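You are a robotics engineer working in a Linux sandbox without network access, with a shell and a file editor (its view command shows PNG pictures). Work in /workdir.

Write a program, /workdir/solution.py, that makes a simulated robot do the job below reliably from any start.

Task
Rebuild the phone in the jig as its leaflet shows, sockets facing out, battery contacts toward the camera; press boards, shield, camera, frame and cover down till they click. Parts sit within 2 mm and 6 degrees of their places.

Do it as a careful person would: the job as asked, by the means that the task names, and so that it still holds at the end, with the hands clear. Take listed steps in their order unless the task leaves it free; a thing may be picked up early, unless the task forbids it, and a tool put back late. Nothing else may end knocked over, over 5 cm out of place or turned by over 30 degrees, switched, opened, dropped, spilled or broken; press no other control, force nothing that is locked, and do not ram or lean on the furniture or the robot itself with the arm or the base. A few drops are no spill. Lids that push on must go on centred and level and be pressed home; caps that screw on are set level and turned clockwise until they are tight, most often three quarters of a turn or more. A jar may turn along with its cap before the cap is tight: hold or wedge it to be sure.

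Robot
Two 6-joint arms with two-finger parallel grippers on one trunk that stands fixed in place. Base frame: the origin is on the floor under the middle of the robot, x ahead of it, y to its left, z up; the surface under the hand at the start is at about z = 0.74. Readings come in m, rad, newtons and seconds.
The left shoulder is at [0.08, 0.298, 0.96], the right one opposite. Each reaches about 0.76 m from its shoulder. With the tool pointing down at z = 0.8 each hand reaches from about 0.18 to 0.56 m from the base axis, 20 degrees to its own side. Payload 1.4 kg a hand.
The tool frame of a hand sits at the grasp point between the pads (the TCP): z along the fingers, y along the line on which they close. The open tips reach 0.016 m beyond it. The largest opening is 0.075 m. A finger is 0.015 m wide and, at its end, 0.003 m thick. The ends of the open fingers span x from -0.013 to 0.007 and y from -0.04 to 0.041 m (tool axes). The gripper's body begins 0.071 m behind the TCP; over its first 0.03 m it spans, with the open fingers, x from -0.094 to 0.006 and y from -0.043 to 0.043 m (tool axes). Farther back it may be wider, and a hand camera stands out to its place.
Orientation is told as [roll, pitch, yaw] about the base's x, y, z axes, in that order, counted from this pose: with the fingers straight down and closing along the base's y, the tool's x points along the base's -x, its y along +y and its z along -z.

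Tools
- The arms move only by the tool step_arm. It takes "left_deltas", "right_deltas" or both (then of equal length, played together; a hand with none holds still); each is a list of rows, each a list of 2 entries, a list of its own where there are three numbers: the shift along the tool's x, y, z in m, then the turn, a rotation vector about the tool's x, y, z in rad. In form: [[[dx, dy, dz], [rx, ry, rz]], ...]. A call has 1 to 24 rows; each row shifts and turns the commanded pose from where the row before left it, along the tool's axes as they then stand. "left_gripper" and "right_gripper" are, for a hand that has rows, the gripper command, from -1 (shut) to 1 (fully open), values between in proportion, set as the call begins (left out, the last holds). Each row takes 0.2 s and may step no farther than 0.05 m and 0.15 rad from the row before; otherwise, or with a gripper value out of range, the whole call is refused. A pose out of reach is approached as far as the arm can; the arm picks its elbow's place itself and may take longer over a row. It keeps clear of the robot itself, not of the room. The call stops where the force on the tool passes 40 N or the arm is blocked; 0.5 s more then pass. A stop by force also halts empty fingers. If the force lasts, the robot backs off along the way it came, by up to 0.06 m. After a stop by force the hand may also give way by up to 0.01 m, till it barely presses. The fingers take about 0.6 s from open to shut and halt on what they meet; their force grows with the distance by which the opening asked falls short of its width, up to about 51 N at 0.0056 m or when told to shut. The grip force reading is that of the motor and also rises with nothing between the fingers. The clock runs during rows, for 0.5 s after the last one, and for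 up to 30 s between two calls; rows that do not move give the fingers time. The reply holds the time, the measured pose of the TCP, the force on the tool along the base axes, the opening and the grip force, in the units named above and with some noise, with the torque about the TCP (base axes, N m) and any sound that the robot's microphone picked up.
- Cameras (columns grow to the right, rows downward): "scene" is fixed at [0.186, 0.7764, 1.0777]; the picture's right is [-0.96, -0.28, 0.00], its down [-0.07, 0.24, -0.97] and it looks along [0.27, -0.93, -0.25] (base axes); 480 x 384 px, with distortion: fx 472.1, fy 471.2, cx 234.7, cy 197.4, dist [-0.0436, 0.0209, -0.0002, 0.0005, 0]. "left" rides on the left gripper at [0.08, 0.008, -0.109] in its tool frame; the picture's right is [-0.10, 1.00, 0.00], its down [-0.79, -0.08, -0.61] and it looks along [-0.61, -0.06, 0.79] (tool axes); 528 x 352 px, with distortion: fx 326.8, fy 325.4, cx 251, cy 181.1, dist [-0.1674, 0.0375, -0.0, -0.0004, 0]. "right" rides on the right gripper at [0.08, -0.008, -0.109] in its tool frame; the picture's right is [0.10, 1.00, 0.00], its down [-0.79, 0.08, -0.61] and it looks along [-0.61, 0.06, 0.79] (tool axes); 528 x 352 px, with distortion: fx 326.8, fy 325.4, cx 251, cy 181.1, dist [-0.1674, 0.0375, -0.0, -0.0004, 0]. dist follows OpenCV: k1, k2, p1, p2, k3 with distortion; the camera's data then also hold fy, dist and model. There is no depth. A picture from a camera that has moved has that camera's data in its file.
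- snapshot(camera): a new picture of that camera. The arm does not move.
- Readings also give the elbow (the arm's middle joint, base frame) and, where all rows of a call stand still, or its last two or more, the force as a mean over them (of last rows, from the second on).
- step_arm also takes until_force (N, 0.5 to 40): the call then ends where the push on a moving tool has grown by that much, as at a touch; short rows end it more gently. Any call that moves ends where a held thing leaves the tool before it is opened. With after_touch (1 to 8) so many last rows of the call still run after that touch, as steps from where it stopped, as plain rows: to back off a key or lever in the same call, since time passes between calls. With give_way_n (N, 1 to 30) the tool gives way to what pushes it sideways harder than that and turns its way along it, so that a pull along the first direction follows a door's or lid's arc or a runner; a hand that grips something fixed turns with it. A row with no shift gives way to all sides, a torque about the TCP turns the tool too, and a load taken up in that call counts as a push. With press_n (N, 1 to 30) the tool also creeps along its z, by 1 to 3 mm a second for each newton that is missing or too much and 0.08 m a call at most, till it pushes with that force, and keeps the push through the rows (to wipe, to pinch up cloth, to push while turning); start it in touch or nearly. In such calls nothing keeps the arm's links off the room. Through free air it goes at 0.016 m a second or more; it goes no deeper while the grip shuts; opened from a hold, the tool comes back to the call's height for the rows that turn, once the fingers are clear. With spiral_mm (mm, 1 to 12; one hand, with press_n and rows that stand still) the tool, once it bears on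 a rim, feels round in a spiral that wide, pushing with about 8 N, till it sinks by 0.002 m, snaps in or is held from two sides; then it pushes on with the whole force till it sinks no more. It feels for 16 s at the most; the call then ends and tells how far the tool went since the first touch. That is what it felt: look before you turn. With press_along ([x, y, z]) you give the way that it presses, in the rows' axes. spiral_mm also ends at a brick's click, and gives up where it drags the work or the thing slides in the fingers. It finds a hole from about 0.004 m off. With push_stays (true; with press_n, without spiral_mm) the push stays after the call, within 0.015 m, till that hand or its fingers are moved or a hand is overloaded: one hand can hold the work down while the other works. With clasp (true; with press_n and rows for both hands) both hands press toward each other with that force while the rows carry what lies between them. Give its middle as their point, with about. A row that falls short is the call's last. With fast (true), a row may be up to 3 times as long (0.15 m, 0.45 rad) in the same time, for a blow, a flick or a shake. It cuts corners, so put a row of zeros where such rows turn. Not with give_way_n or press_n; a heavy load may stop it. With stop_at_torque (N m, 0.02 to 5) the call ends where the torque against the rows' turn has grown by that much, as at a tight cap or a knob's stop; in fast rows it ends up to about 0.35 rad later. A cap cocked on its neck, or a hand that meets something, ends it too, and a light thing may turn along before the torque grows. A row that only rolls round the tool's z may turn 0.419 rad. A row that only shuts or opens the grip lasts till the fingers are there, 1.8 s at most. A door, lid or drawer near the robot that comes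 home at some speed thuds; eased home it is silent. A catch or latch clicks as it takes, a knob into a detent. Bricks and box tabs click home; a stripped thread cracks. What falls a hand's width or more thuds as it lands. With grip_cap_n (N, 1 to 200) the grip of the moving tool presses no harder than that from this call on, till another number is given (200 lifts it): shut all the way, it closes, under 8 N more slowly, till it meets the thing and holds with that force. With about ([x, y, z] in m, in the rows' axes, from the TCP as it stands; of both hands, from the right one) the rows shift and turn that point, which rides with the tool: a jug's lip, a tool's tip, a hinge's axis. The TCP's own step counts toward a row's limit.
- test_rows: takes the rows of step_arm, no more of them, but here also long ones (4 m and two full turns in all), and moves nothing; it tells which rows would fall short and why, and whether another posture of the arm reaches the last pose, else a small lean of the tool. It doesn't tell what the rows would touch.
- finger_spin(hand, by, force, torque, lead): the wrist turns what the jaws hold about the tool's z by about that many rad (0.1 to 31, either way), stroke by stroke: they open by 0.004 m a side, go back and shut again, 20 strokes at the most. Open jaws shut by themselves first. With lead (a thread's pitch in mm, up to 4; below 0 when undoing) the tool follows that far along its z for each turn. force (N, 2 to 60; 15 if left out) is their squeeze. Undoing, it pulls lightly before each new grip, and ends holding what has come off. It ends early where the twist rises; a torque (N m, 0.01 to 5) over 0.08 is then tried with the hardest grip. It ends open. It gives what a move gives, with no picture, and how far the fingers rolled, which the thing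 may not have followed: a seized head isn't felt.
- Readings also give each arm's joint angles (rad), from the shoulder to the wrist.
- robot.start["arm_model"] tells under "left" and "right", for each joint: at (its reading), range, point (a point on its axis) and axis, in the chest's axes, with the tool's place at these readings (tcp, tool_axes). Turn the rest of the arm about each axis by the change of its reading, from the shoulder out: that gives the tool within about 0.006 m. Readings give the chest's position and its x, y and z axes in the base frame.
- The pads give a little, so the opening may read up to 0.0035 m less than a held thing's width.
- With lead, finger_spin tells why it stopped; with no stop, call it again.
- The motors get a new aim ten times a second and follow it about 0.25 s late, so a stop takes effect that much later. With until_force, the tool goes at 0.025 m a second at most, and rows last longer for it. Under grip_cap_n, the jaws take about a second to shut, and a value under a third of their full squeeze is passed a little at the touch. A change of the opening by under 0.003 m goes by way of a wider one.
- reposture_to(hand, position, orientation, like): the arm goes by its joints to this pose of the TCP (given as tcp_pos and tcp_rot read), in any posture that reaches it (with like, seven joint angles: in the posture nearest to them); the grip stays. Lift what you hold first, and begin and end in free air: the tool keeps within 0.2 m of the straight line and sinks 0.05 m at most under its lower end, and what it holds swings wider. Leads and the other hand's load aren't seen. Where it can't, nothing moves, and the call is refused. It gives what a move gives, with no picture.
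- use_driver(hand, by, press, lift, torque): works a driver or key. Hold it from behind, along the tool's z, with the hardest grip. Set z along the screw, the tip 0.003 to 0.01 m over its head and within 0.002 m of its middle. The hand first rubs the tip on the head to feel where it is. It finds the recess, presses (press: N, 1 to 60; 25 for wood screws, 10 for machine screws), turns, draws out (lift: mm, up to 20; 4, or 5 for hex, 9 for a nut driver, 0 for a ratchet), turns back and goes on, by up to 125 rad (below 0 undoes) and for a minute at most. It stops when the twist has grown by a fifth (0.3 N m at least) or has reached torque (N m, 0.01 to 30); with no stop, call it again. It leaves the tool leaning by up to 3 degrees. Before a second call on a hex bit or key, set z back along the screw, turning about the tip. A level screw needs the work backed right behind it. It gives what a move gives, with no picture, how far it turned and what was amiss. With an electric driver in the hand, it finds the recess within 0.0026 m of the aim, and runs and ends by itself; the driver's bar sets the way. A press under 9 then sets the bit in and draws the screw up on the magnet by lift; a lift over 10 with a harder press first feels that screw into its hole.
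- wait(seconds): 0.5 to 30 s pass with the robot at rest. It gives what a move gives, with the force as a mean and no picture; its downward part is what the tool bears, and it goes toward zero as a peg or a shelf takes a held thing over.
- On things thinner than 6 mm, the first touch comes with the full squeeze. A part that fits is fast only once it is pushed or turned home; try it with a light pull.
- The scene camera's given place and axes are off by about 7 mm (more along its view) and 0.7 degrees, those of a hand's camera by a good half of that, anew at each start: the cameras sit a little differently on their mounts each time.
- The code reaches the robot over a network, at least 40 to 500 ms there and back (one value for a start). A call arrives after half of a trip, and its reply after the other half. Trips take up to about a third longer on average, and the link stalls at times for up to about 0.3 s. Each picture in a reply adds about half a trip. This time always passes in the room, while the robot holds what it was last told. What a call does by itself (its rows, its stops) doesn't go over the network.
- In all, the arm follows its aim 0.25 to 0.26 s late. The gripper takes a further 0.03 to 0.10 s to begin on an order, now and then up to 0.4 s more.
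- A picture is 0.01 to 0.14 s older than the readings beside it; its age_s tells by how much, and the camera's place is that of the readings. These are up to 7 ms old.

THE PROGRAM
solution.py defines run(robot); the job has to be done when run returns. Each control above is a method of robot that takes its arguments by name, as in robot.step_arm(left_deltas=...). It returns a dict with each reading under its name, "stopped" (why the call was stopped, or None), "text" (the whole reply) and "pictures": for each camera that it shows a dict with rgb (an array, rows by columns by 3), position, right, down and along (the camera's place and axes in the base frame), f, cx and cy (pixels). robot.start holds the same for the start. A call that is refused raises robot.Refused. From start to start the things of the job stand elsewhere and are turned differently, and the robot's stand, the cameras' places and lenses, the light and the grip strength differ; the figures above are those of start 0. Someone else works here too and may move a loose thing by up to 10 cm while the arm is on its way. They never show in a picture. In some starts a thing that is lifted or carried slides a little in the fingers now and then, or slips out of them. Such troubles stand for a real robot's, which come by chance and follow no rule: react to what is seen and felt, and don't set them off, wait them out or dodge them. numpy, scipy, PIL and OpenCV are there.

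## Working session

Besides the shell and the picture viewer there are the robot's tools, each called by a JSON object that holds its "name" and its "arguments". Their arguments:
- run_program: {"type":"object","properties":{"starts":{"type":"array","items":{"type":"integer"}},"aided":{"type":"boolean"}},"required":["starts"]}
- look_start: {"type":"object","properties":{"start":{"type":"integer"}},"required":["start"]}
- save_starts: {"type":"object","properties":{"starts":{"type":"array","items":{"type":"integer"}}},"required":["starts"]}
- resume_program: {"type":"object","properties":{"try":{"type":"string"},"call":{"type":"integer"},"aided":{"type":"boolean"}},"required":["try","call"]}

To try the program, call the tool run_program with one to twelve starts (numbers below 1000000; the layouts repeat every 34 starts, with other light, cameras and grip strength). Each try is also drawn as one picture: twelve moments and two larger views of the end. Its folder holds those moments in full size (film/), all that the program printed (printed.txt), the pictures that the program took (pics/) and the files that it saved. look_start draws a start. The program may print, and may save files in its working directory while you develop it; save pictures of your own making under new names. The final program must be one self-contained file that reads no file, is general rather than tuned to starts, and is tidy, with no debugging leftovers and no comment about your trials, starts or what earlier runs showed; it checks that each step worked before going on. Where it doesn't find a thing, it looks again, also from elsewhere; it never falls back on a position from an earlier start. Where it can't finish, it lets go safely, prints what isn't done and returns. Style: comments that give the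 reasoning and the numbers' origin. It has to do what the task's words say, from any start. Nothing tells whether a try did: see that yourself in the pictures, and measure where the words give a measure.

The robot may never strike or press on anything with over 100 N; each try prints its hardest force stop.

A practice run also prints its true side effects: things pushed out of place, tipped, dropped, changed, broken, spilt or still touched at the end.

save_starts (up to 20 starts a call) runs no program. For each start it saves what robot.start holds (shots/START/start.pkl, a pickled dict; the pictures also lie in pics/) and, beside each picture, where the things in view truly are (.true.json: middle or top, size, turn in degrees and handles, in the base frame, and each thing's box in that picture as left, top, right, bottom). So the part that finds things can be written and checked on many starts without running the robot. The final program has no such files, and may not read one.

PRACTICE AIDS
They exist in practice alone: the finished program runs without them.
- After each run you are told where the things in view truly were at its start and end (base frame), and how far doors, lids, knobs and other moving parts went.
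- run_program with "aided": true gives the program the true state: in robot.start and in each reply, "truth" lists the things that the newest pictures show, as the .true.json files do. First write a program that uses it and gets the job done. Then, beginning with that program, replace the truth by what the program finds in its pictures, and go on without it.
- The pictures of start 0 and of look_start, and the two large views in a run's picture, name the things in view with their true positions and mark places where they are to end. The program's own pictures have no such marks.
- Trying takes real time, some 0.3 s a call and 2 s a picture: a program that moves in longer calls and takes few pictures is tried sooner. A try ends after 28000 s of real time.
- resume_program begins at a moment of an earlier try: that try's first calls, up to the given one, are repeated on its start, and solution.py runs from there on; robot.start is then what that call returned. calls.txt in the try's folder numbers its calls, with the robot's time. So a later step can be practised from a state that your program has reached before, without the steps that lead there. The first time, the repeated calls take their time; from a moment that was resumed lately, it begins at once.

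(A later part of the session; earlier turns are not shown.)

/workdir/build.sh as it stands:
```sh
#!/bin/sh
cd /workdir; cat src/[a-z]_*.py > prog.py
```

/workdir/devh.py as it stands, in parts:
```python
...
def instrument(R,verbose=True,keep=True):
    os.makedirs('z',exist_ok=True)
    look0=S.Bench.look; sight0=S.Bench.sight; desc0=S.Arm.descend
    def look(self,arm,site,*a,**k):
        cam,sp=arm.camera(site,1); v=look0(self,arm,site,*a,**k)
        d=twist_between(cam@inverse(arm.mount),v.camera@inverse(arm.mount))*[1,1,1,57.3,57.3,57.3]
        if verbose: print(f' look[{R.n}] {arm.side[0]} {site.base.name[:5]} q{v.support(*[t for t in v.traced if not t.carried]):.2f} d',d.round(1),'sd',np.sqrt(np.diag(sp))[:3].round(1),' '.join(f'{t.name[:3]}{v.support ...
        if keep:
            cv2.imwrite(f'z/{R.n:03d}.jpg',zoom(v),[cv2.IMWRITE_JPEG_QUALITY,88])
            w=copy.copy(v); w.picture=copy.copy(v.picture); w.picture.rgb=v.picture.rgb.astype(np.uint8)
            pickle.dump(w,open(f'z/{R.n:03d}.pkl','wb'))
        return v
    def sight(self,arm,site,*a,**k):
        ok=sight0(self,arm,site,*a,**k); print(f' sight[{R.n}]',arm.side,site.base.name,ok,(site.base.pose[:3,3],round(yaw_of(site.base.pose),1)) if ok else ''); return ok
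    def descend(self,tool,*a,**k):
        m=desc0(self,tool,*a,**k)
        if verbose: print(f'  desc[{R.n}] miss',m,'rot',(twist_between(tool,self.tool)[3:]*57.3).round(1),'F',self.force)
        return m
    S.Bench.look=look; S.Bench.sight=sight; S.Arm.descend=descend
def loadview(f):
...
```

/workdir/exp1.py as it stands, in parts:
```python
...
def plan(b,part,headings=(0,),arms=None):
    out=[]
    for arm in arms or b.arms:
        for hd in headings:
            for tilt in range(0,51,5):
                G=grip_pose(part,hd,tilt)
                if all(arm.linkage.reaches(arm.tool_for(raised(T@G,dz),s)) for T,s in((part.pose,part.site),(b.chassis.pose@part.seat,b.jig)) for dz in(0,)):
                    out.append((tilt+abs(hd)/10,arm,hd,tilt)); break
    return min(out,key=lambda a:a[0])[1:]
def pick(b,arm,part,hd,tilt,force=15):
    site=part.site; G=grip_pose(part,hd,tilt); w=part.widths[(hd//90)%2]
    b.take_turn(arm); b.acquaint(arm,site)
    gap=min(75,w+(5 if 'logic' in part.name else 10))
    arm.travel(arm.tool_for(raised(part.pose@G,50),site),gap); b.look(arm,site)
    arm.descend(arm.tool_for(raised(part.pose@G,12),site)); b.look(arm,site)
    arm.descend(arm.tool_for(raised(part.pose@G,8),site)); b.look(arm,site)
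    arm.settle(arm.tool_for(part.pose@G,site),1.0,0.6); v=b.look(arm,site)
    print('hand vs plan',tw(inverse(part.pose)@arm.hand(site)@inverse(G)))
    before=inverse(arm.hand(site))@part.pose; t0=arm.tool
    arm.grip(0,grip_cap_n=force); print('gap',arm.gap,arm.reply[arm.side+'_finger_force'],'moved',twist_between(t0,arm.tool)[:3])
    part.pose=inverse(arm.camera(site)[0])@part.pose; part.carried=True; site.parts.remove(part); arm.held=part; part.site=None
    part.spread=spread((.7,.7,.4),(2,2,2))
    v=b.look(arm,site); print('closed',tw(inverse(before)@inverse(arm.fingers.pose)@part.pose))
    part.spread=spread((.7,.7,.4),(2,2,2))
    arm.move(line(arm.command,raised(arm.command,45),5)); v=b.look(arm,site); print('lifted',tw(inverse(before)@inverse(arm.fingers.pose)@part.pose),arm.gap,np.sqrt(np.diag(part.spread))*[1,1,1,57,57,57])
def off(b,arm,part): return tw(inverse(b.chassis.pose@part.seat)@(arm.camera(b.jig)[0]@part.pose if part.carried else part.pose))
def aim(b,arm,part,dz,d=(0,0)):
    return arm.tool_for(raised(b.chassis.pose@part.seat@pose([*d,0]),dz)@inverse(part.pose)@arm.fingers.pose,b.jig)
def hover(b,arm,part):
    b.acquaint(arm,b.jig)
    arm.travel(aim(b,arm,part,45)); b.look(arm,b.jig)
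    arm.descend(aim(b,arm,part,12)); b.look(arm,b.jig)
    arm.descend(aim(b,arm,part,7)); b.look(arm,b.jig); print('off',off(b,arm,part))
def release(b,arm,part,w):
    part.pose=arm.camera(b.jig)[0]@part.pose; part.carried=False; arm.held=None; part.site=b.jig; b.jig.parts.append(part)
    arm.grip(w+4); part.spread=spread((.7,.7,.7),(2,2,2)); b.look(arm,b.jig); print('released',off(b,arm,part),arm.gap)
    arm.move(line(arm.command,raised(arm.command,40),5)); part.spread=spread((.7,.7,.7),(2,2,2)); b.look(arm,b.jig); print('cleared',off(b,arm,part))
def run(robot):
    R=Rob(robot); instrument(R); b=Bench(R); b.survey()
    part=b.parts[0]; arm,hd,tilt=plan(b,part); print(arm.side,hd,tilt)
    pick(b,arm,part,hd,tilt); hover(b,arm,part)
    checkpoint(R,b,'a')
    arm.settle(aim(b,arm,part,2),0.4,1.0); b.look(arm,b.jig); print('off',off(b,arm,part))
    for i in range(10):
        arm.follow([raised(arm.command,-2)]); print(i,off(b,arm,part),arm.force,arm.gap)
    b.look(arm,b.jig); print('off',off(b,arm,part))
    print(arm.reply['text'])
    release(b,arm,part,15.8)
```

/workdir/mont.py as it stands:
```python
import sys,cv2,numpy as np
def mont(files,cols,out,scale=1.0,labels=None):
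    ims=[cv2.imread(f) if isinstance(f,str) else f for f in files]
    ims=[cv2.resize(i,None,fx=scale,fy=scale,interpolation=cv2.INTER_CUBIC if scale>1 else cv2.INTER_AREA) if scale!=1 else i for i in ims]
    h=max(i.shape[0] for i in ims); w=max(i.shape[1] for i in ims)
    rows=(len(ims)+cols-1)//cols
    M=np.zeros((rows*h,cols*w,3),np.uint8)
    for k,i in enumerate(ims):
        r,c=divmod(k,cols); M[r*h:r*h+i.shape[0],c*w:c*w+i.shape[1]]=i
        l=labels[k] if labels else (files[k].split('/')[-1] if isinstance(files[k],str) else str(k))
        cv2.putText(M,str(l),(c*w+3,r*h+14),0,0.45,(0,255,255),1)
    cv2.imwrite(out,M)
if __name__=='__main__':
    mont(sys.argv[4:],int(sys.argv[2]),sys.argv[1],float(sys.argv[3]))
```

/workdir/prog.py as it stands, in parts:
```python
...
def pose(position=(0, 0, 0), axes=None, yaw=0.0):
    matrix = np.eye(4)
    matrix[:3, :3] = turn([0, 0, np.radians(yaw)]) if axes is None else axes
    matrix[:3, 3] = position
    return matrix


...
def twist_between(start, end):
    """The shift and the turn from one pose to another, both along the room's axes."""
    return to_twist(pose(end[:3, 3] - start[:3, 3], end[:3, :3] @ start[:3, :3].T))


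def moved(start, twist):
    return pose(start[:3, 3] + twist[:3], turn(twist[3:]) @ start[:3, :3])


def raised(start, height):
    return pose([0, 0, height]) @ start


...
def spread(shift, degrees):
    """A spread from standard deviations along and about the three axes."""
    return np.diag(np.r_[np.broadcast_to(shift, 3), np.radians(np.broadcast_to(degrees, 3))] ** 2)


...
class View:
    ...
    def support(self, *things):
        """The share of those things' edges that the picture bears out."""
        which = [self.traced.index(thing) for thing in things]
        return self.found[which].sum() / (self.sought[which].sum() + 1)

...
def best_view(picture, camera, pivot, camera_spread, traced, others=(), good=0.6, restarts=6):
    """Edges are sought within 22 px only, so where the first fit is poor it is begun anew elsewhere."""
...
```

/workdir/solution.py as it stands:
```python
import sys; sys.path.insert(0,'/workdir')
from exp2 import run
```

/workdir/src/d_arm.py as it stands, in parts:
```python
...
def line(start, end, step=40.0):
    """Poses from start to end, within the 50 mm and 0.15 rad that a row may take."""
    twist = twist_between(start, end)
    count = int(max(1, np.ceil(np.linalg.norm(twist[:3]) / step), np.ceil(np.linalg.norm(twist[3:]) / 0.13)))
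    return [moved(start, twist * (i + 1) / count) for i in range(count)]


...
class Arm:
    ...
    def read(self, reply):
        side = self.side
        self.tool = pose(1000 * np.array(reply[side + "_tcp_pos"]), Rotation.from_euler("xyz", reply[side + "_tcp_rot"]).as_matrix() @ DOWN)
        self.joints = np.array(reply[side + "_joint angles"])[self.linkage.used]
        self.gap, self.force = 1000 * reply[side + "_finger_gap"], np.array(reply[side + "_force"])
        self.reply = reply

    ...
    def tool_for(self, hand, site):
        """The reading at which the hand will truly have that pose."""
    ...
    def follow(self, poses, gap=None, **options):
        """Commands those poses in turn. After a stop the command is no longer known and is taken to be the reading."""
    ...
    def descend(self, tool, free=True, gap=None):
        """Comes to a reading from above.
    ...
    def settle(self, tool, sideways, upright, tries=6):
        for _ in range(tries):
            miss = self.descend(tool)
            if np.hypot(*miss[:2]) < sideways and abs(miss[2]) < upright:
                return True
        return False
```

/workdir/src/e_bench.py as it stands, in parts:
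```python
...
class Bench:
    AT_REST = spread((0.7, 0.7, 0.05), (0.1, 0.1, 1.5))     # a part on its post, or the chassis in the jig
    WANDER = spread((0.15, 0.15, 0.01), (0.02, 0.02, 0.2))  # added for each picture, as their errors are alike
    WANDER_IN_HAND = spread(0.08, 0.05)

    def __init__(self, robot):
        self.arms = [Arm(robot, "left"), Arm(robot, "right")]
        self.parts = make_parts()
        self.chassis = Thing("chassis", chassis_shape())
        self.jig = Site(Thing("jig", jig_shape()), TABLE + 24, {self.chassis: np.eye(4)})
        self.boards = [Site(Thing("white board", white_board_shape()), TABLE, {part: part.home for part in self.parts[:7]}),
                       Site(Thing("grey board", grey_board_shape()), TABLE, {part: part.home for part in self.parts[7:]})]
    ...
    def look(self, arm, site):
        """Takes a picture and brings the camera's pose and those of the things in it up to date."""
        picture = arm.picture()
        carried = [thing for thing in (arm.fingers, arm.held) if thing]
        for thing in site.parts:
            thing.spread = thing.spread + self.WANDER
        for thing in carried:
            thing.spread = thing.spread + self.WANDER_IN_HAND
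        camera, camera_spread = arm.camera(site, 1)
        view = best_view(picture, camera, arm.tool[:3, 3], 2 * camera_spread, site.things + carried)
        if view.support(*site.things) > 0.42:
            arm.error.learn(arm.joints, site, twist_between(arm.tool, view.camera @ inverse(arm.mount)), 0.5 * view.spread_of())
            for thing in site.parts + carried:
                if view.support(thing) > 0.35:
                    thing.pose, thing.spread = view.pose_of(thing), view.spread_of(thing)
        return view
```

```bash
cd /workdir; python3 - <<'EOF'
s=open('src/e_bench.py').read()
s=s.replace('''        if view.support(*site.things) > 0.42:
''','''        doubtful = [thing for thing, count in zip(view.traced, view.sought)
                    if isinstance(thing, Part) and count > 10 and view.support(thing) < 0.45]
        for thing in doubtful:
            before, thing.spread = thing.spread, self.SLID if thing.carried else self.NUDGED
            second = best_view(picture, view.camera, arm.tool[:3, 3], 2 * camera_spread, view.traced, good=1, restarts=2)
            if second.support(thing) > max(0.4, view.support(thing) + 0.1):
                view = second
            else:
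                thing.spread = before
        if view.support(*site.things) > 0.42:
''')
s=s.replace('''    WANDER_IN_HAND''','''    NUDGED = spread((4, 4, 0.5), (1, 1, 8))
    SLID = spread(2.5, 5)
    WANDER_IN_HAND''',1)
open('src/e_bench.py','w').write(s)
s=open('src/d_arm.py').read()
s+='''    def creep(self, tool, sideways, upright, steps=14):
        for _ in range(steps):
            miss = twist_between(self.tool, tool)
            if np.hypot(*miss[:2]) < sideways and abs(miss[2]) < upright and np.abs(miss[3:]).max() < 0.02:
                return True
            step = miss * [0.8, 0.8, 0.6, 0.5, 0.5, 0.5]
            self.move(line(self.command, moved(self.command, step), 2.5))
        return False


'''
s=s.replace("        return False\n\n\n    def creep","        return False\n\n    def creep")
open('src/d_arm.py','w').write(s)
s=open('devh.py').read()
s=s.replace("    S.Bench.look=look;","""    cr0=S.Arm.creep
    def creep(self,tool,*a,**k):
        n=R.n; tr=[]; mv=self.move
        def move(*aa,**kk): mv(*aa,**kk); tr.append(self.tool[:3,3]-tool[:3,3])
        self.move=move
        try: ok=cr0(self,tool,*a,**k)
        finally: del self.move
        if verbose: print(f'  creep[{R.n}] {ok}',' '.join('(%.1f %.1f %.1f)'%tuple(x) for x in tr),'F',self.force)
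        return ok
    S.Arm.creep=creep
    S.Bench.look=look;""")
open('devh.py','w').write(s)
s=open('exp1.py').read()
s=s.replace('''    arm.descend(arm.tool_for(raised(part.pose@G,12),site)); b.look(arm,site)
    arm.descend(arm.tool_for(raised(part.pose@G,8),site)); b.look(arm,site)
    arm.settle(arm.tool_for(part.pose@G,site),1.0,0.6); v=b.look(arm,site)
''','''    arm.move(line(arm.command,arm.tool_for(raised(part.pose@G,12),site),8))
    arm.creep(arm.tool_for(raised(part.pose@G,7),site),1,2); b.look(arm,site)
    arm.creep(arm.tool_for(raised(part.pose@G,4),site),0.8,1)
    arm.creep(arm.tool_for(part.pose@G,site),1.0,0.5); v=b.look(arm,site)
''')
s=s.replace('''    arm.descend(aim(b,arm,part,12)); b.look(arm,b.jig)
    arm.descend(aim(b,arm,part,7)); b.look(arm,b.jig); print('off',off(b,arm,part))
''','''    arm.move(line(arm.command,aim(b,arm,part,14),8))
    arm.creep(aim(b,arm,part,9),1,2); b.look(arm,b.jig)
    arm.creep(aim(b,arm,part,3),0.5,1); b.look(arm,b.jig); print('off',off(b,arm,part))
''')
s=s[:s.index("    arm.settle(aim(b,arm,part,2)")]+'''    down=arm.command[:3,:3].T@[0,0,-1]
    arm.follow([arm.command]*3,press_n=10,spiral_mm=3,press_along=down.tolist()); print(off(b,arm,part),arm.force,arm.gap); print(arm.reply['text'])
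    b.look(arm,b.jig); print('off',off(b,arm,part))
    release(b,arm,part,15.8)
'''
s=s.replace("for tilt in range(0,51,5)","for tilt in range(30,51,5)")
open('exp1.py','w').write(s)
EOF
./build.sh; echo "import sys; sys.path.insert(0,'/workdir')
from exp1 import run" > solution.py
```

```text
(no output)
```

{"name": "run_program", "arguments": {"starts": [0], "aided": true}}

```text
start 0: the program ran to its end; ended at 63 s after 42 calls; force stops 0; side effects: none; picture: runs/013_start0/film.png
truly, at the start (base frame, m): blue earphone socket middle [0.48, 0.293, 0.756], turned -121.0 degrees; round gold buzzer motor middle [0.431, 0.211, 0.756], turned -121.0 degrees; black ringer speaker middle [0.4, 0.25, 0.756], turned -121.0 degrees; slim black battery middle [0.437, -0.091, 0.757], turned -30.0 degrees; teal logic board middle [0.521, 0.257, 0.756], turned -121.0 degrees; silver shield cover middle [0.494, 0.18, 0.753], turned -121.0 degrees; square camera module middle [0.455, 0.252, 0.758], turned -121.0 degrees; green port board middle [0.433, 0.305, 0.756], turned -121.0 degrees; white middle frame middle [0.549, -0.102, 0.755], turned -120.0 degrees; red back cover middle [0.502, -0.181, 0.755], turned -120.0 degrees; white parts board middle [0.463, 0.238, 0.747], turned -121.0 degrees; cracked display middle [0.453, 0.453, 0.756], turned -90.0 degrees; black spares board middle [0.453, 0.453, 0.747], turned -90.0 degrees; grey parts board middle [0.503, -0.129, 0.749], turned -120.0 degrees; stripped grey chassis middle [0.523, 0.048, 0.767], turned -90.0 degrees; red scrap tray middle [0.578, 0.438, 0.75], turned -90.0 degrees
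truly, at the end (base frame, m): blue earphone socket middle [0.48, 0.293, 0.756], turned -121.0 degrees; round gold buzzer motor middle [0.431, 0.211, 0.756], turned -121.0 degrees; black ringer speaker middle [0.4, 0.25, 0.756], turned -121.0 degrees; slim black battery middle [0.437, -0.091, 0.757], turned -30.0 degrees; teal logic board middle [0.532, 0.048, 0.77], turned -90.0 degrees; silver shield cover middle [0.494, 0.18, 0.753], turned -121.0 degrees; square camera module middle [0.455, 0.252, 0.758], turned -121.0 degrees; green port board middle [0.433, 0.305, 0.756], turned -121.0 degrees; white middle frame middle [0.549, -0.102, 0.755], turned -120.0 degrees; red back cover middle [0.502, -0.181, 0.755], turned -120.0 degrees; stripped grey chassis middle [0.523, 0.048, 0.767], turned -90.0 degrees; grey parts board middle [0.503, -0.129, 0.749], turned -120.0 degrees; white parts board middle [0.463, 0.238, 0.747], turned -121.0 degrees; phone rebuild leaflet middle [0.782, -0.071, 0.873], turned -96.0 degrees; red scrap tray middle [0.578, 0.438, 0.75], turned -90.0 degrees
0.18 0.19]
 look[25] l jig q0.73 d [ 2.7  3.7 -5.3  1.3  0.4 -0. ] sd [4.  3.5 2.9] jig0.74 cha0.73 fin0.64 log0.75
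  creep[29] True (2.6 0.1 10.0) (0.9 -0.6 4.4) (-0.2 0.1 1.1) F [-2.3  0.4  0.8]
 look[30] l jig q0.66 d [ 1.1  1.3  0.5  0.2 -0.   0.1] sd [0.9 0.9 0.9] jig0.86 cha0.61 fin0.67 log0.62
  creep[35] True (-0.6 1.1 1.6) (-1.8 1.2 -1.8) (-0.0 -0.7 -0.5) (-0.0 -0.6 -0.8) (0.2 -0.2 -0.7) F [ 0.4  0.  -0.1]
 look[36] l jig q0.63 d [ 0.1 -0.3 -0.4  0.   0.1 -0.1] sd [0.4 0.3 0.3] jig0.83 cha0.57 fin0.66 log0.53
off [ 0.63  0.12  2.01 -0.44  0.03  0.38]
CHECKPOINT a call 36 t=53.9 real=66
   [37] stopped='stopped in row 3 (left hand): it sank and bears again, or is held from two sides; the commanded pose is now the measured one' ['the left tool went since the first touch: [0.0, 0.0006, -0.0008]', 'heard: snap', 'stopped in row 3 (left hand): it sank and bears again, or is held from two sides; the commanded pose is now the measured one']
[-0.03  1.14  0.53 -0.32  0.23  0.49] [ 0.1 -0.5  0. ] 15.2
t: 57.4
left_tcp_pos: [0.543, 0.023, 0.7963]
left_tcp_rot: [-0.04, -0.595, 0.028]
left_force: [0.1, -0.5, 0.0]
left_mean force: [-2.9, 1.77, 5.53]
left_moment: [0.02, 0.01, -0.01]
left_finger_gap: 0.0152
left_finger_force: 12.9
left_joint angles: [0.569, 0.941, 0.0, 1.25, 0.419, 1.857, 0.506]
left_elbow: [0.2569, 0.1742, 1.1161]
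right_tcp_pos: [0.2288, -0.3994, 0.9299]
right_tcp_rot: [-0.002, 0.016, -0.008]
right_force: [0.1, 0.0, -0.6]
right_mean force: [1.3, -0.24, 0.21]
right_moment: [0.02, 0.02, 0.02]
right_finger_gap: 0.075
right_finger_force: 0.0
right_joint angles: [-0.433, -0.108, 0.0, 2.131, 1.133, 1.58, -0.424]
right_elbow: [0.0521, -0.2958, 1.222]
left joints allow a turn about the tool's z of: [2.618, -1.571]
the left tool went since the first touch: [0.0, 0.0006, -0.0008]
chest position: [0.0001, -0.0, 0.96]
chest axes: [[1.0, 0.0, 0.0], [0.0, 1.0, 0.0], [0.0, 0.0, 1.0]]
heard: snap
stopped in row 3 (left hand): it sank and bears again, or is held from two sides; the commanded pose is now the measured one
 look[38] l jig q0.61 d [-0.7 -0.4 -0.3 -0.1  0.  -0.1] sd [0.3 0.3 0.3] jig0.83 cha0.55 fin0.62 log0.47
off [ 0.14  0.31  0.32 -0.29  0.17  0.45]
 look[40] l jig q0.60 d [-0.3 -0.  -0.1  0.   0.1 -0. ] sd [0.3 0.3 0.3] jig0.84 cha0.57 log0.52 fin0.64
released [0.3  0.15 0.23 0.11 0.4  1.14] 20.1
 look[42] l jig q0.65 d [ 0.3  0.4 -0.8  0.2  0.   0. ] sd [0.4 0.4 0.4] jig0.76 cha0.62 log0.66 fin0.69
cleared [ 0.15  0.18  0.25 -0.43  0.69  0.74]
```

```bash
cd /workdir; head -40 runs/013_start0/printed.txt; python3 mont.py v/a.png 2 0.7 runs/013_start0/z/*.jpg
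```

```text
 sight[3] left jig True (array([538.8 ,  36.85, 764.  ]), np.float64(-89.6))
 sight[3] left white board True (array([460.75, 229.47, 740.  ]), np.float64(-119.9))
 sight[3] left grey board True (array([ 506.77, -136.81,  740.  ]), np.float64(-118.7))
left 0 30
 look[5] l white q0.76 d [ 2.4 -0.4 -4.3  0.3  0.2  0.1] sd [5.5 4.9 3.9] whi0.80 log0.71 shi0.80 fin0.78
  creep[8] True (1.1 0.2 4.3) (-0.1 0.4 1.4) F [-0.5 -0.2  0.4]
 look[9] l white q0.71 d [ 0.6  0.2  1.1 -0.  -0.  -0. ] sd [0.9 0.9 0.9] whi0.69 log0.64 shi0.82 buz0.76 ear0.88 cam0.72 fin0.81
  creep[12] True (-1.0 0.5 0.1) (-1.0 -0.2 0.4) (0.1 0.0 0.8) F [ 0.  -0.6  2.1]
  creep[18] True (0.5 -0.2 2.8) (1.7 -0.1 1.9) (0.7 0.1 0.7) (0.8 0.2 0.6) (0.7 -0.3 0.6) (0.8 -0.1 0.5) F [0.6 0.6 2. ]
 look[19] l white q0.67 d [ 0.1  0.2 -0.  -0.  -0.   0. ] sd [0.4 0.4 0.4] whi0.64 log0.59 shi0.79 buz0.72 ear0.74 cam0.72 fin0.77
hand vs plan [-0.52  0.79  0.42  0.4   0.07 -0.13]
gap 15.2 12.9 moved [0.2 0.4 0.2]
 look[21] l white q0.71 d [ 0.1 -0.2 -0.  -0.  -0.  -0.1] sd [0.3 0.3 0.3] whi0.64 shi0.79 buz0.78 ear0.72 cam0.74 fin0.77 log0.55
closed [-0.34 -0.06  0.03 -0.42  0.37  0.42]
 look[23] l white q0.70 d [ 0.1  0.9 -0.6 -0.1  0.   0. ] sd [0.5 0.5 0.5] whi0.64 shi0.77 buz0.72 ear0.93 cam0.74 fin0.78 log0.78
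lifted [-0.33 -0.19  0.01 -0.34  0.49  0.48] 15.2 [0.05 0.29 0.17 0.2  0.18 0.19]
 look[25] l jig q0.73 d [ 2.7  3.7 -5.3  1.3  0.4 -0. ] sd [4.  3.5 2.9] jig0.74 cha0.73 fin0.64 log0.75
  creep[29] True (2.6 0.1 10.0) (0.9 -0.6 4.4) (-0.2 0.1 1.1) F [-2.3  0.4  0.8]
 look[30] l jig q0.66 d [ 1.1  1.3  0.5  0.2 -0.   0.1] sd [0.9 0.9 0.9] jig0.86 cha0.61 fin0.67 log0.62
  creep[35] True (-0.6 1.1 1.6) (-1.8 1.2 -1.8) (-0.0 -0.7 -0.5) (-0.0 -0.6 -0.8) (0.2 -0.2 -0.7) F [ 0.4  0.  -0.1]
 look[36] l jig q0.63 d [ 0.1 -0.3 -0.4  0.   0.1 -0.1] sd [0.4 0.3 0.3] jig0.83 cha0.57 fin0.66 log0.53
off [ 0.63  0.12  2.01 -0.44  0.03  0.38]
CHECKPOINT a call 36 t=53.9 real=66
   [37] stopped='stopped in row 3 (left hand): it sank and bears again, or is held from two sides; the commanded pose is now the measured one' ['the left tool went since the first touch: [0.0, 0.0006, -0.0008]', 'heard: snap', 'stopped in row 3 (left hand): it sank and bears again, or is held from two sides; the commanded pose is now the measured one']
[-0.03  1.14  0.53 -0.32  0.23  0.49] [ 0.1 -0.5  0. ] 15.2
t: 57.4
left_tcp_pos: [0.543, 0.023, 0.7963]
left_tcp_rot: [-0.04, -0.595, 0.028]
left_force: [0.1, -0.5, 0.0]
left_mean force: [-2.9, 1.77, 5.53]
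left_moment: [0.02, 0.01, -0.01]
left_finger_gap: 0.0152
left_finger_force: 12.9
left_joint angles: [0.569, 0.941, 0.0, 1.25, 0.419, 1.857, 0.506]
left_elbow: [0.2569, 0.1742, 1.1161]
right_tcp_pos: [0.2288, -0.3994, 0.9299]
right_tcp_rot: [-0.002, 0.016, -0.008]
right_force: [0.1, 0.0, -0.6]
right_mean force: [1.3, -0.24, 0.21]
right_moment: [0.02, 0.02, 0.02]
```

View /workdir/v/a.png

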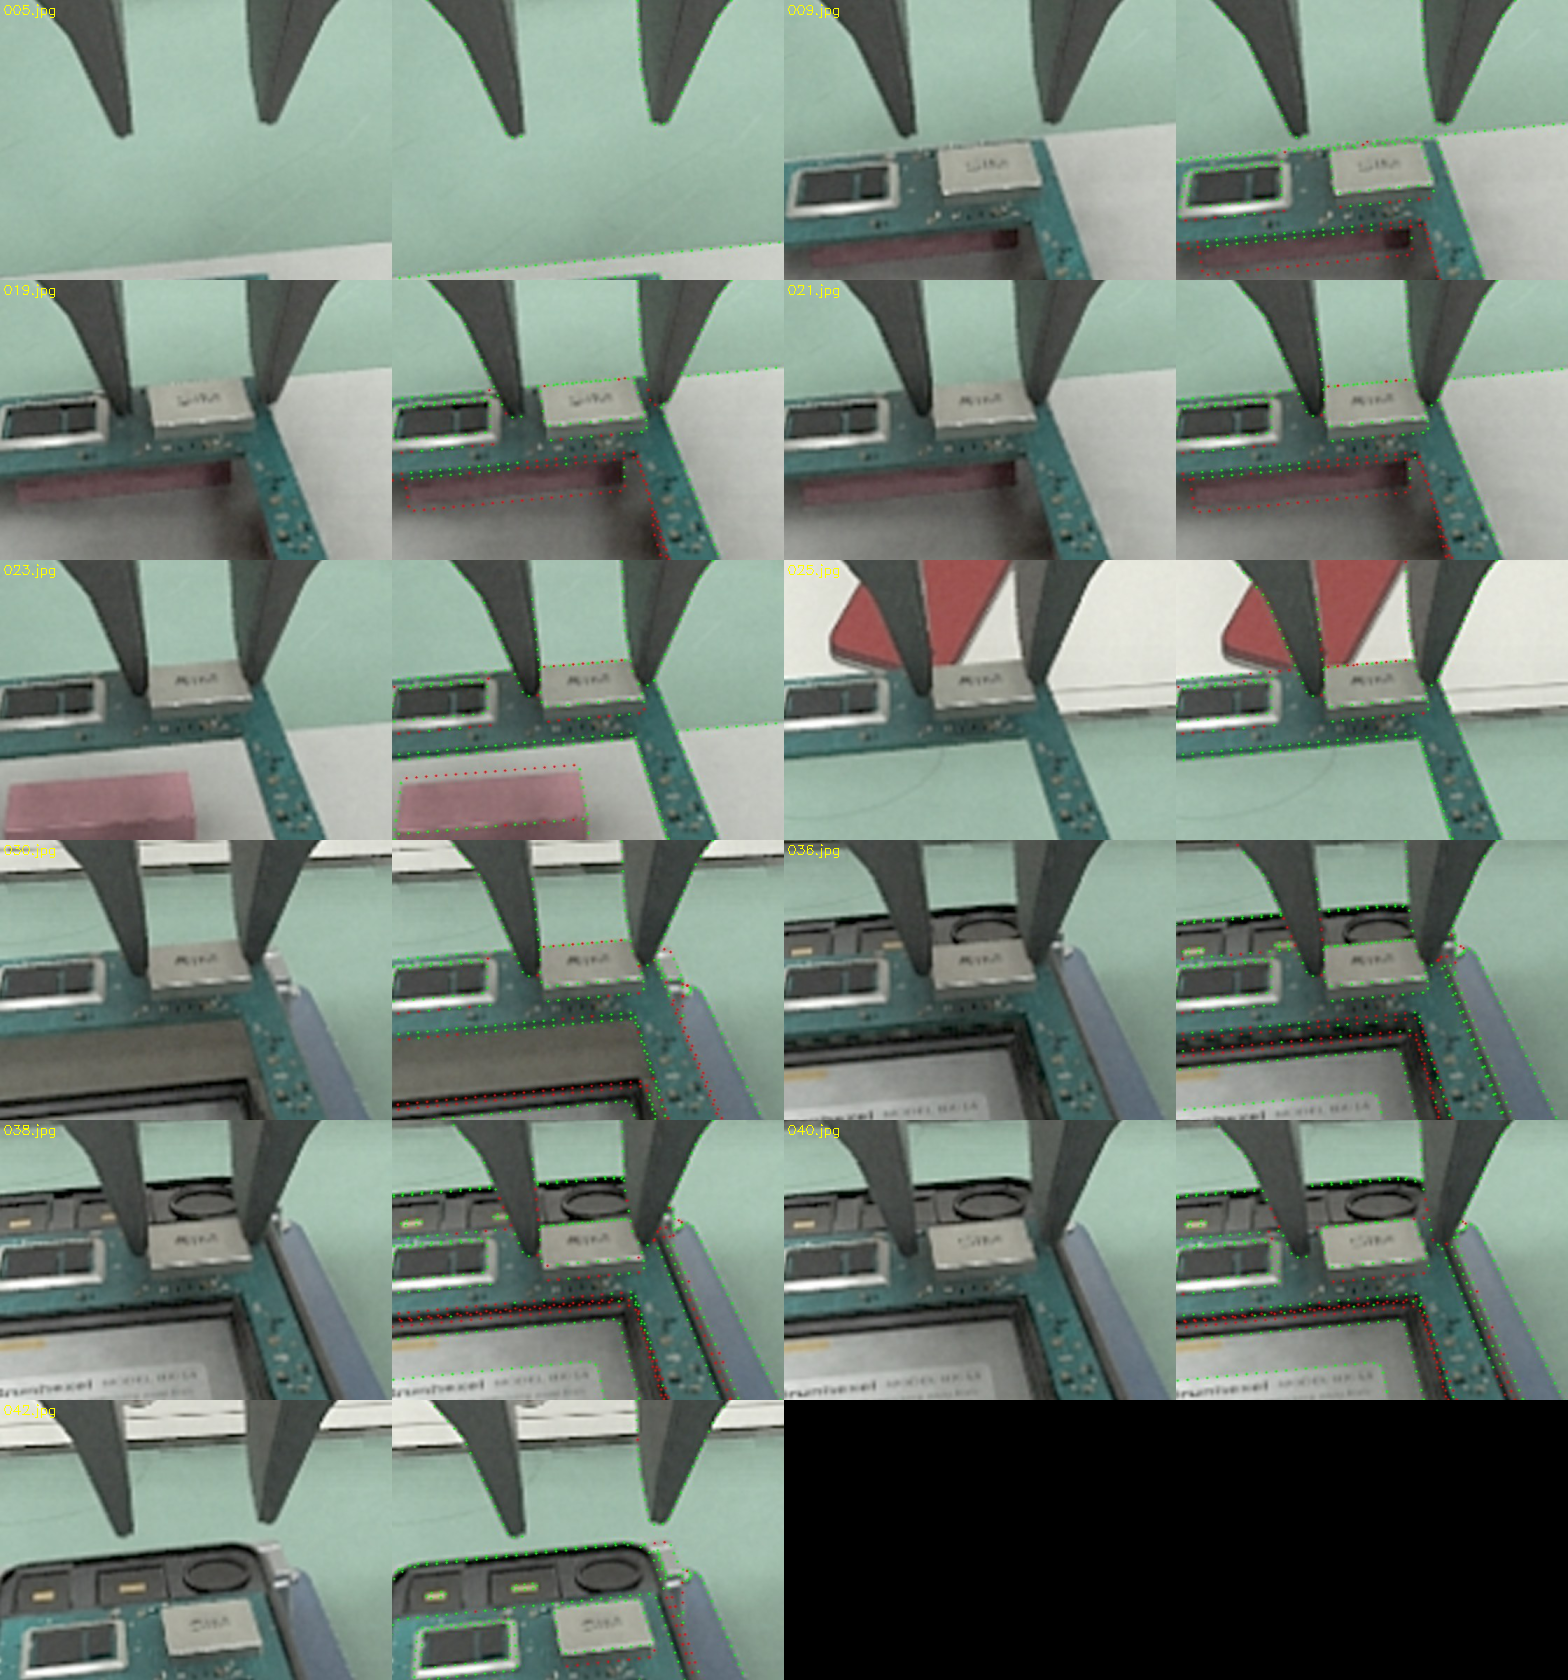

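```bash
cd /workdir; ls; cat build.sh; wc -l src/*.py; cat src/a_geometry.py src/b_shapes.py
```

```text
__pycache__
ba.py
build.sh
dev.py
devh.py
exp1.py
exp2.py
greyV2.pkl
jigV2.pkl
kin.py
layouts.pkl
m_all.py
m_finger.py
models.py
mont.py
old
par.json
pics
prog.py
runs
shots
solution.py
src
start0
t24.py
t5.py
tools.py
u1.py
u2.py
u3.py
u4.py
u5.py
v
vis.py
whiteV3.pkl
#!/bin/sh
cd /workdir; cat src/[a-z]_*.py > prog.py
   79 src/a_geometry.py
  199 src/b_shapes.py
  313 src/c_vision.py
  230 src/d_arm.py
  188 src/e_bench.py
 1009 total
import copy
import itertools

import cv2
import numpy as np
from scipy.linalg import block_diag
from scipy.ndimage import gaussian_filter1d
from scipy.spatial import ConvexHull
from scipy.spatial.transform import Rotation


# ---------------------------------------------------------------------------------------------
# Poses are 4 x 4 matrices in mm. A twist is a small shift (mm) followed by a turn (rad), and a
# spread is the covariance of such a twist.

def turn(vector):
    return cv2.Rodrigues(np.array(vector, float))[0]


def pose(position=(0, 0, 0), axes=None, yaw=0.0):
    matrix = np.eye(4)
    matrix[:3, :3] = turn([0, 0, np.radians(yaw)]) if axes is None else axes
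    matrix[:3, 3] = position
    return matrix


def inverse(matrix):
    return np.linalg.inv(matrix)


def apply(matrix, points):
    return np.asarray(points, float) @ matrix[:3, :3].T + matrix[:3, 3]


def from_twist(twist):
    return pose(twist[:3], turn(twist[3:]))


def to_twist(matrix):
    return np.r_[matrix[:3, 3], Rotation.from_matrix(matrix[:3, :3]).as_rotvec()]


def twist_between(start, end):
    """The shift and the turn from one pose to another, both along the room's axes."""
    return to_twist(pose(end[:3, 3] - start[:3, 3], end[:3, :3] @ start[:3, :3].T))


def moved(start, twist):
    return pose(start[:3, 3] + twist[:3], turn(twist[3:]) @ start[:3, :3])


def raised(start, height):
    return pose([0, 0, height]) @ start


def adjoint(matrix):
    """Carries a twist from the axes of a pose into those that the pose is given in."""
    axes = matrix[:3, :3]
    return np.block([[axes, np.cross(matrix[:3, 3], axes, axisb=0, axisc=0)], [np.zeros((3, 3)), axes]])


def spread(shift, degrees):
    """A spread from standard deviations along and about the three axes."""
    return np.diag(np.r_[np.broadcast_to(shift, 3), np.radians(np.broadcast_to(degrees, 3))] ** 2)


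def root(covariance):
    values, vectors = np.linalg.eigh(covariance)
    return vectors * np.sqrt(np.maximum(values, 0))


def yaw_of(matrix):
    return np.degrees(np.arctan2(matrix[1, 0], matrix[0, 0]))


def lean_of(matrix):
    return np.degrees(np.arccos(np.clip(matrix[2, 2], -1, 1)))


# ---------------------------------------------------------------------------------------------
# Shapes. Each thing is a few convex solids. Its origin is the middle of its underside, and its
# y runs toward the camera end of the phone. Sizes (mm) and colours (RGB) are measured from
# pictures of the hand cameras, to about 0.2 mm. A fourth colour entry of 1 marks a shiny face.

class Solid:
    """A convex body: the planes that bound it, its edges and its colours."""

    def __init__(self, low, high, top, side=None):
        low, high = np.asarray(low, float), np.asarray(high, float)
        self.corners = np.vstack([low, high])
        planes = ConvexHull(self.corners).equations
        self.planes = planes[np.unique(planes.round(4), axis=0, return_index=True)[1]]
        self.edges = np.concatenate([np.stack([high, np.roll(high, -1, 0)], 1),
                                     np.stack([low, np.roll(low, -1, 0)], 1),
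                                     np.stack([low, high], 1)])
        self.top = np.r_[top, 0][:4].astype(float)
        self.side = self.top * [0.7, 0.7, 0.7, 1] if side is None else np.r_[side, 0][:4].astype(float)
        if high[0, 2] - low[0, 2] < 0.1:
            self.edges = self.edges[:len(high)]


def span(half_x, half_y, x=0.0, y=0.0):
    return x - half_x, x + half_x, y - half_y, y + half_y


def outline(limits, radius, steps):
    """The corners of a rectangle (left, right, near, far), themselves rounded in so many steps."""
    left, right, near, far = limits
    radius = min(radius, (right - left) / 2 - 0.01, (far - near) / 2 - 0.01)
    centres = [(right - radius, far - radius), (left + radius, far - radius),
               (left + radius, near + radius), (right - radius, near + radius)]
    angles = np.linspace(0, np.pi / 2, steps + 1)
    return np.array([(x + radius * np.cos(angle), y + radius * np.sin(angle))
                     for quarter, (x, y) in enumerate(centres) for angle in angles + quarter * np.pi / 2])


def prism(corners, low, high, top, side=None):
    ones = np.ones((len(corners), 1))
    return Solid(np.hstack([corners, low * ones]), np.hstack([corners, max(high, low + 0.02) * ones]), top, side)


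def block(limits, low, high, top, side=None, radius=0.0):
    return prism(outline(limits, radius, 0 if radius == 0 else 2 if radius < 2 else 4), low, high, top, side)


def disc(radius, low, high, top, side=None, x=0.0, y=0.0):
    return block(span(radius, radius, x, y), low, high, top, side, radius)


def patch(limits, height, colour, radius=0.0):
    """Print on a face."""
    return block(limits, height, height, colour, colour, radius)


def wall(half_x, half_y, radius, width, low, high, top, side):
    """A wall of that width just inside a rounded rectangle."""
    outer = outline(span(half_x, half_y), radius, 3)
    inner = outline(span(half_x - width, half_y - width), radius - width, 3)
    return [prism(np.array([outer[i - 1], outer[i], inner[i], inner[i - 1]]), low, high, top, side)
            for i in range(len(outer))]


MAT_COLOUR = (108, 138, 115)
SILVER, SILVER_SIDE = (130, 132, 122, 1), (105, 106, 96, 1)
CHIP, DARK = (42, 43, 42), (22, 22, 21)
PINK, PINK_SIDE = (165, 110, 118), (85, 56, 58)
BOTH = (-1, 1)


def jig_shape():
    blue, steel, steel_side = (50, 72, 105), (120, 125, 125, 1), (80, 92, 95)
    solids = [block(span(41.8, 79.7), -24, -16.9, blue, (32, 50, 70), 5.6), block(span(22, 48.5), -16.9, 0, blue, blue)]
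    solids += [disc(3, -15.3, -15.3, (130, 132, 130), x=36 * i, y=74 * j) for i in BOTH for j in BOTH]
    for j in BOTH:
        solids += [block(span(31.9, 6.8, y=55.2 * j), -16.9, 0.3, (95, 98, 98), steel_side),
                   block(span(31.9, 1.55, y=60.45 * j), 0.3, 1.1, steel, steel_side)]
        solids += [block(span(1.55, 5.3, 30.35 * i, 53.6 * j), 0.3, 1.1, steel, steel_side) for i in BOTH]
    return solids


def chassis_shape():
    gold, bed = (165, 125, 65), (85, 85, 72, 1)
    return [block(span(27.5, 57.5), 0, 3.1, (36, 36, 35), (33, 33, 31), 6.7),
            *wall(27.5, 57.5, 6.7, 1.0, 3.1, 4.4, (44, 44, 42), (30, 30, 29)),
            block((-24.45, 24.45, 11, 36), 3.1, 4, bed, DARK), block((18.45, 24.45, -18, 11), 3.1, 4, bed, DARK),
            patch(span(20, 23, -4.45, -15.5), 3.12, (135, 137, 135)),
            patch((-20, 11.1, -27.6, -2.5), 3.16, (160, 162, 160), 1.5),
            patch(span(1.9, 1, -17.55, 46.4), 3.2, gold), patch(span(2.45, 1, 0, 45.95), 3.2, gold),
            patch(span(4.85, 1, -10.5, -48), 3.2, gold), patch(span(3.45, 1, 14.1, -48), 3.2, gold)]


def white_board_shape():
    posts = [(2.7, 4.5, -56, -14), (3.2, 3.4, 40, -14), (5.6, 4, 22, -60), (6.1, 4.6, 34, 56),
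             (3.7, 3.9, -8, -14), (8.2, 3.9, -42, -60), (17, 8.3, -46, 54), (1.8, 5.8, -24.6, 28.8)]
    return [block(span(84.5, 84.5), 0, 5.6, (165, 165, 162), (95, 98, 92), 5.6),
            *(block(span(*post), 5.6, 12 if post[2] == 34 else 14, PINK, PINK_SIDE) for post in posts)]


def grey_board_shape():
    return [block(span(84.8, 99.9), 0, 5.3, (105, 108, 112, 1), (70, 72, 75, 1), 5.7),
            block(span(15.1, 12, 0, -76), 5.3, 14, PINK, PINK_SIDE)]


def logic_shape():
    teal, teal_side, fence = (38, 88, 86), (25, 48, 44), (150, 150, 143, 1)
    return [block((-24.55, 24.55, 1.9, 27.1), 0, 1, teal, teal_side), block((18.4, 24.55, -27.1, 1.9), 0, 1, teal, teal_side),
            block(span(7.9, 6.95, 13, 14.6), 1, 3.6, SILVER, SILVER_SIDE),
            block(span(8.6, 6.5, -11, 14.6), 1, 2.6, fence, fence), patch(span(7.6, 5.5, -11, 14.6), 2.6, (38, 44, 46))]


def shield_shape():
    return [block(span(10.15, 8.15), 0, 2.7, (155, 157, 145, 1), SILVER_SIDE),
            *(patch(span(0.4, 0.4, 3.5 * i, -4.4), 2.7, CHIP) for i in range(-2, 3))]


def buzzer_shape():
    return [disc(5.4, 0, 4.3, (140, 105, 45, 1), (125, 100, 45)), disc(3.5, 4.3, 4.8, CHIP, CHIP)]


def earphone_shape():
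    return [block(span(4.4, 6.9), 0, 4.8, (42, 76, 125), (33, 50, 80)), patch(span(3.3, 1.6, -0.3, -3.4), 4.8, (125, 105, 60, 1))]


def camera_shape():
    return [block(span(5.9, 5.9), 0, 5.25, SILVER, SILVER_SIDE), disc(4.35, 5.25, 7.2, (45, 45, 48), (28, 28, 28)),
            disc(2.2, 7.2, 7.2, (40, 62, 90))]


def speaker_shape():
    return [block(span(8.4, 6.05), 0, 4.6, (50, 52, 50), (34, 36, 34)),
            patch(span(7.35, 5.1), 4.62, (165, 167, 165), 2.6), patch(span(5.55, 3.35), 4.66, (55, 57, 58), 1.9)]


def port_shape():
    return [block(span(12, 6.15), 0, 1.2, (42, 110, 52), (30, 66, 33)),
            block(span(4.2, 3.05, 0.5, -2.9), 1.2, 4.35, SILVER, SILVER_SIDE),
            block(span(4.4, 2.65, 0.5, 3.4), 1.2, 4, CHIP, DARK), block(span(2, 1.8, -8.9), 1.2, 1.8, (115, 95, 48))]


def frame_shape():
    white, white_side = (185, 190, 186), (150, 158, 148)
    left, right, near, far = -25.5, 15.9, -39.1, 8.1        # the battery's window
    deck = outline(span(28.2, 58.3), 7.3, 3)
    pieces = [np.vstack([deck[deck[:, 1] > 0], [(-28.2, far), (28.2, far)]]),
              np.vstack([deck[deck[:, 1] < 0], [(28.2, near), (-28.2, near)]]),
              outline((-28.2, left, near, far), 0, 0), outline((right, 28.2, near, far), 0, 0)]
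    screws = [(-21.9, 50), (-21.9, 14.3), (21.2, 30.1), (21.2, 14.2), (20.1, -42.3), (-0.5, -53.2)]
    return [*wall(29.55, 59.7, 8.8, 1.6, 0, 4.4, white, white_side), *wall(28.2, 58.3, 7.3, 1.2, 4.4, 7, white, white_side),
            *(prism(piece, 7, 7.45, white, white_side) for piece in pieces),
            patch(span(6.55, 6, -0.3, 46.4), 7.45, (70, 55, 58, 1)),
            *(patch(span(0.95, 0.95, x, y), 7.45, (70, 72, 70)) for x, y in screws),
            *(patch(span(5.3, 0.3, 13.65, -48 + 2.2 * i), 7.45, (65, 60, 60)) for i in (-1, 0, 1))]


def battery_shape():
    yellow = (135, 140, 40)
    return [block(span(19.7, 22.8), 0, 5.9, (42, 42, 38), (30, 33, 30), 0.85),
            patch((-18.6, 18.7, -22.2, -17.3), 5.9, yellow), patch((-11.5, 11.6, -2.1, 6.1), 5.9, yellow),
            patch((-17.1, -5.9, 19, 22.6), 5.9, (140, 112, 60))]       # the contacts, at the end of +y


def cover_shape():
    return [block(span(29.4, 59.55), 0, 4.3, (150, 45, 45), (95, 34, 32), 9),
            patch(span(5.35, 5.35, 0.1, 46.5), 4.3, (40, 36, 36, 1), 4), disc(1.8, 4.3, 4.3, (190, 185, 165), x=11.15, y=46.7),
            *(patch(span(5.4, 0.3, 13.85, -48.2 + 2.2 * i), 4.3, (50, 22, 22)) for i in (-1, 0, 1))]


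def fingers_shape(gap):
    """Both fingers along the tool's axes; their side toward the camera is flat, at x = 6.5."""
    grey = (52, 54, 53)
    # For each cross section: z, x of the back, how far the inner face recedes, thickness.
    sections = [(16, -5.8, 0, 2.8), (-10.6, -28, 0.6, 6.9), (-45, -61.8, 3.5, 18.4), (-80, -90, 3.5, 23)]
    solids = []
    for side in BOTH:
        rings = [[(back, side * (gap / 2 + inner), z), (6.5, side * (gap / 2 + inner), z),
                  (6.5, side * (gap / 2 + inner + thick), z), (back, side * (gap / 2 + inner + 1), z)]
                 for z, back, inner, thick in sections]
        tip, shank, base = (Solid(upper, lower, grey, grey) for lower, upper in zip(rings, rings[1:]))
        shank.edges, base.edges = shank.edges[8:], base.edges[:0]       # the base only hides things
        solids += [tip, shank, base]
    return solids


class Thing:
    """A shape, its pose and the spread of that. The pose of what a hand carries is in its camera's axes."""

    def __init__(self, name, solids):
        self.name = name
        self.pose, self.spread, self.carried = None, np.zeros((6, 6)), False
        self.reshape(solids)

    def reshape(self, solids):
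        self.solids = solids
        self.edges = np.concatenate([solid.edges for solid in solids])
        self.corners = np.concatenate([solid.corners for solid in solids])
        self.height = self.corners[:, 2].max()
```

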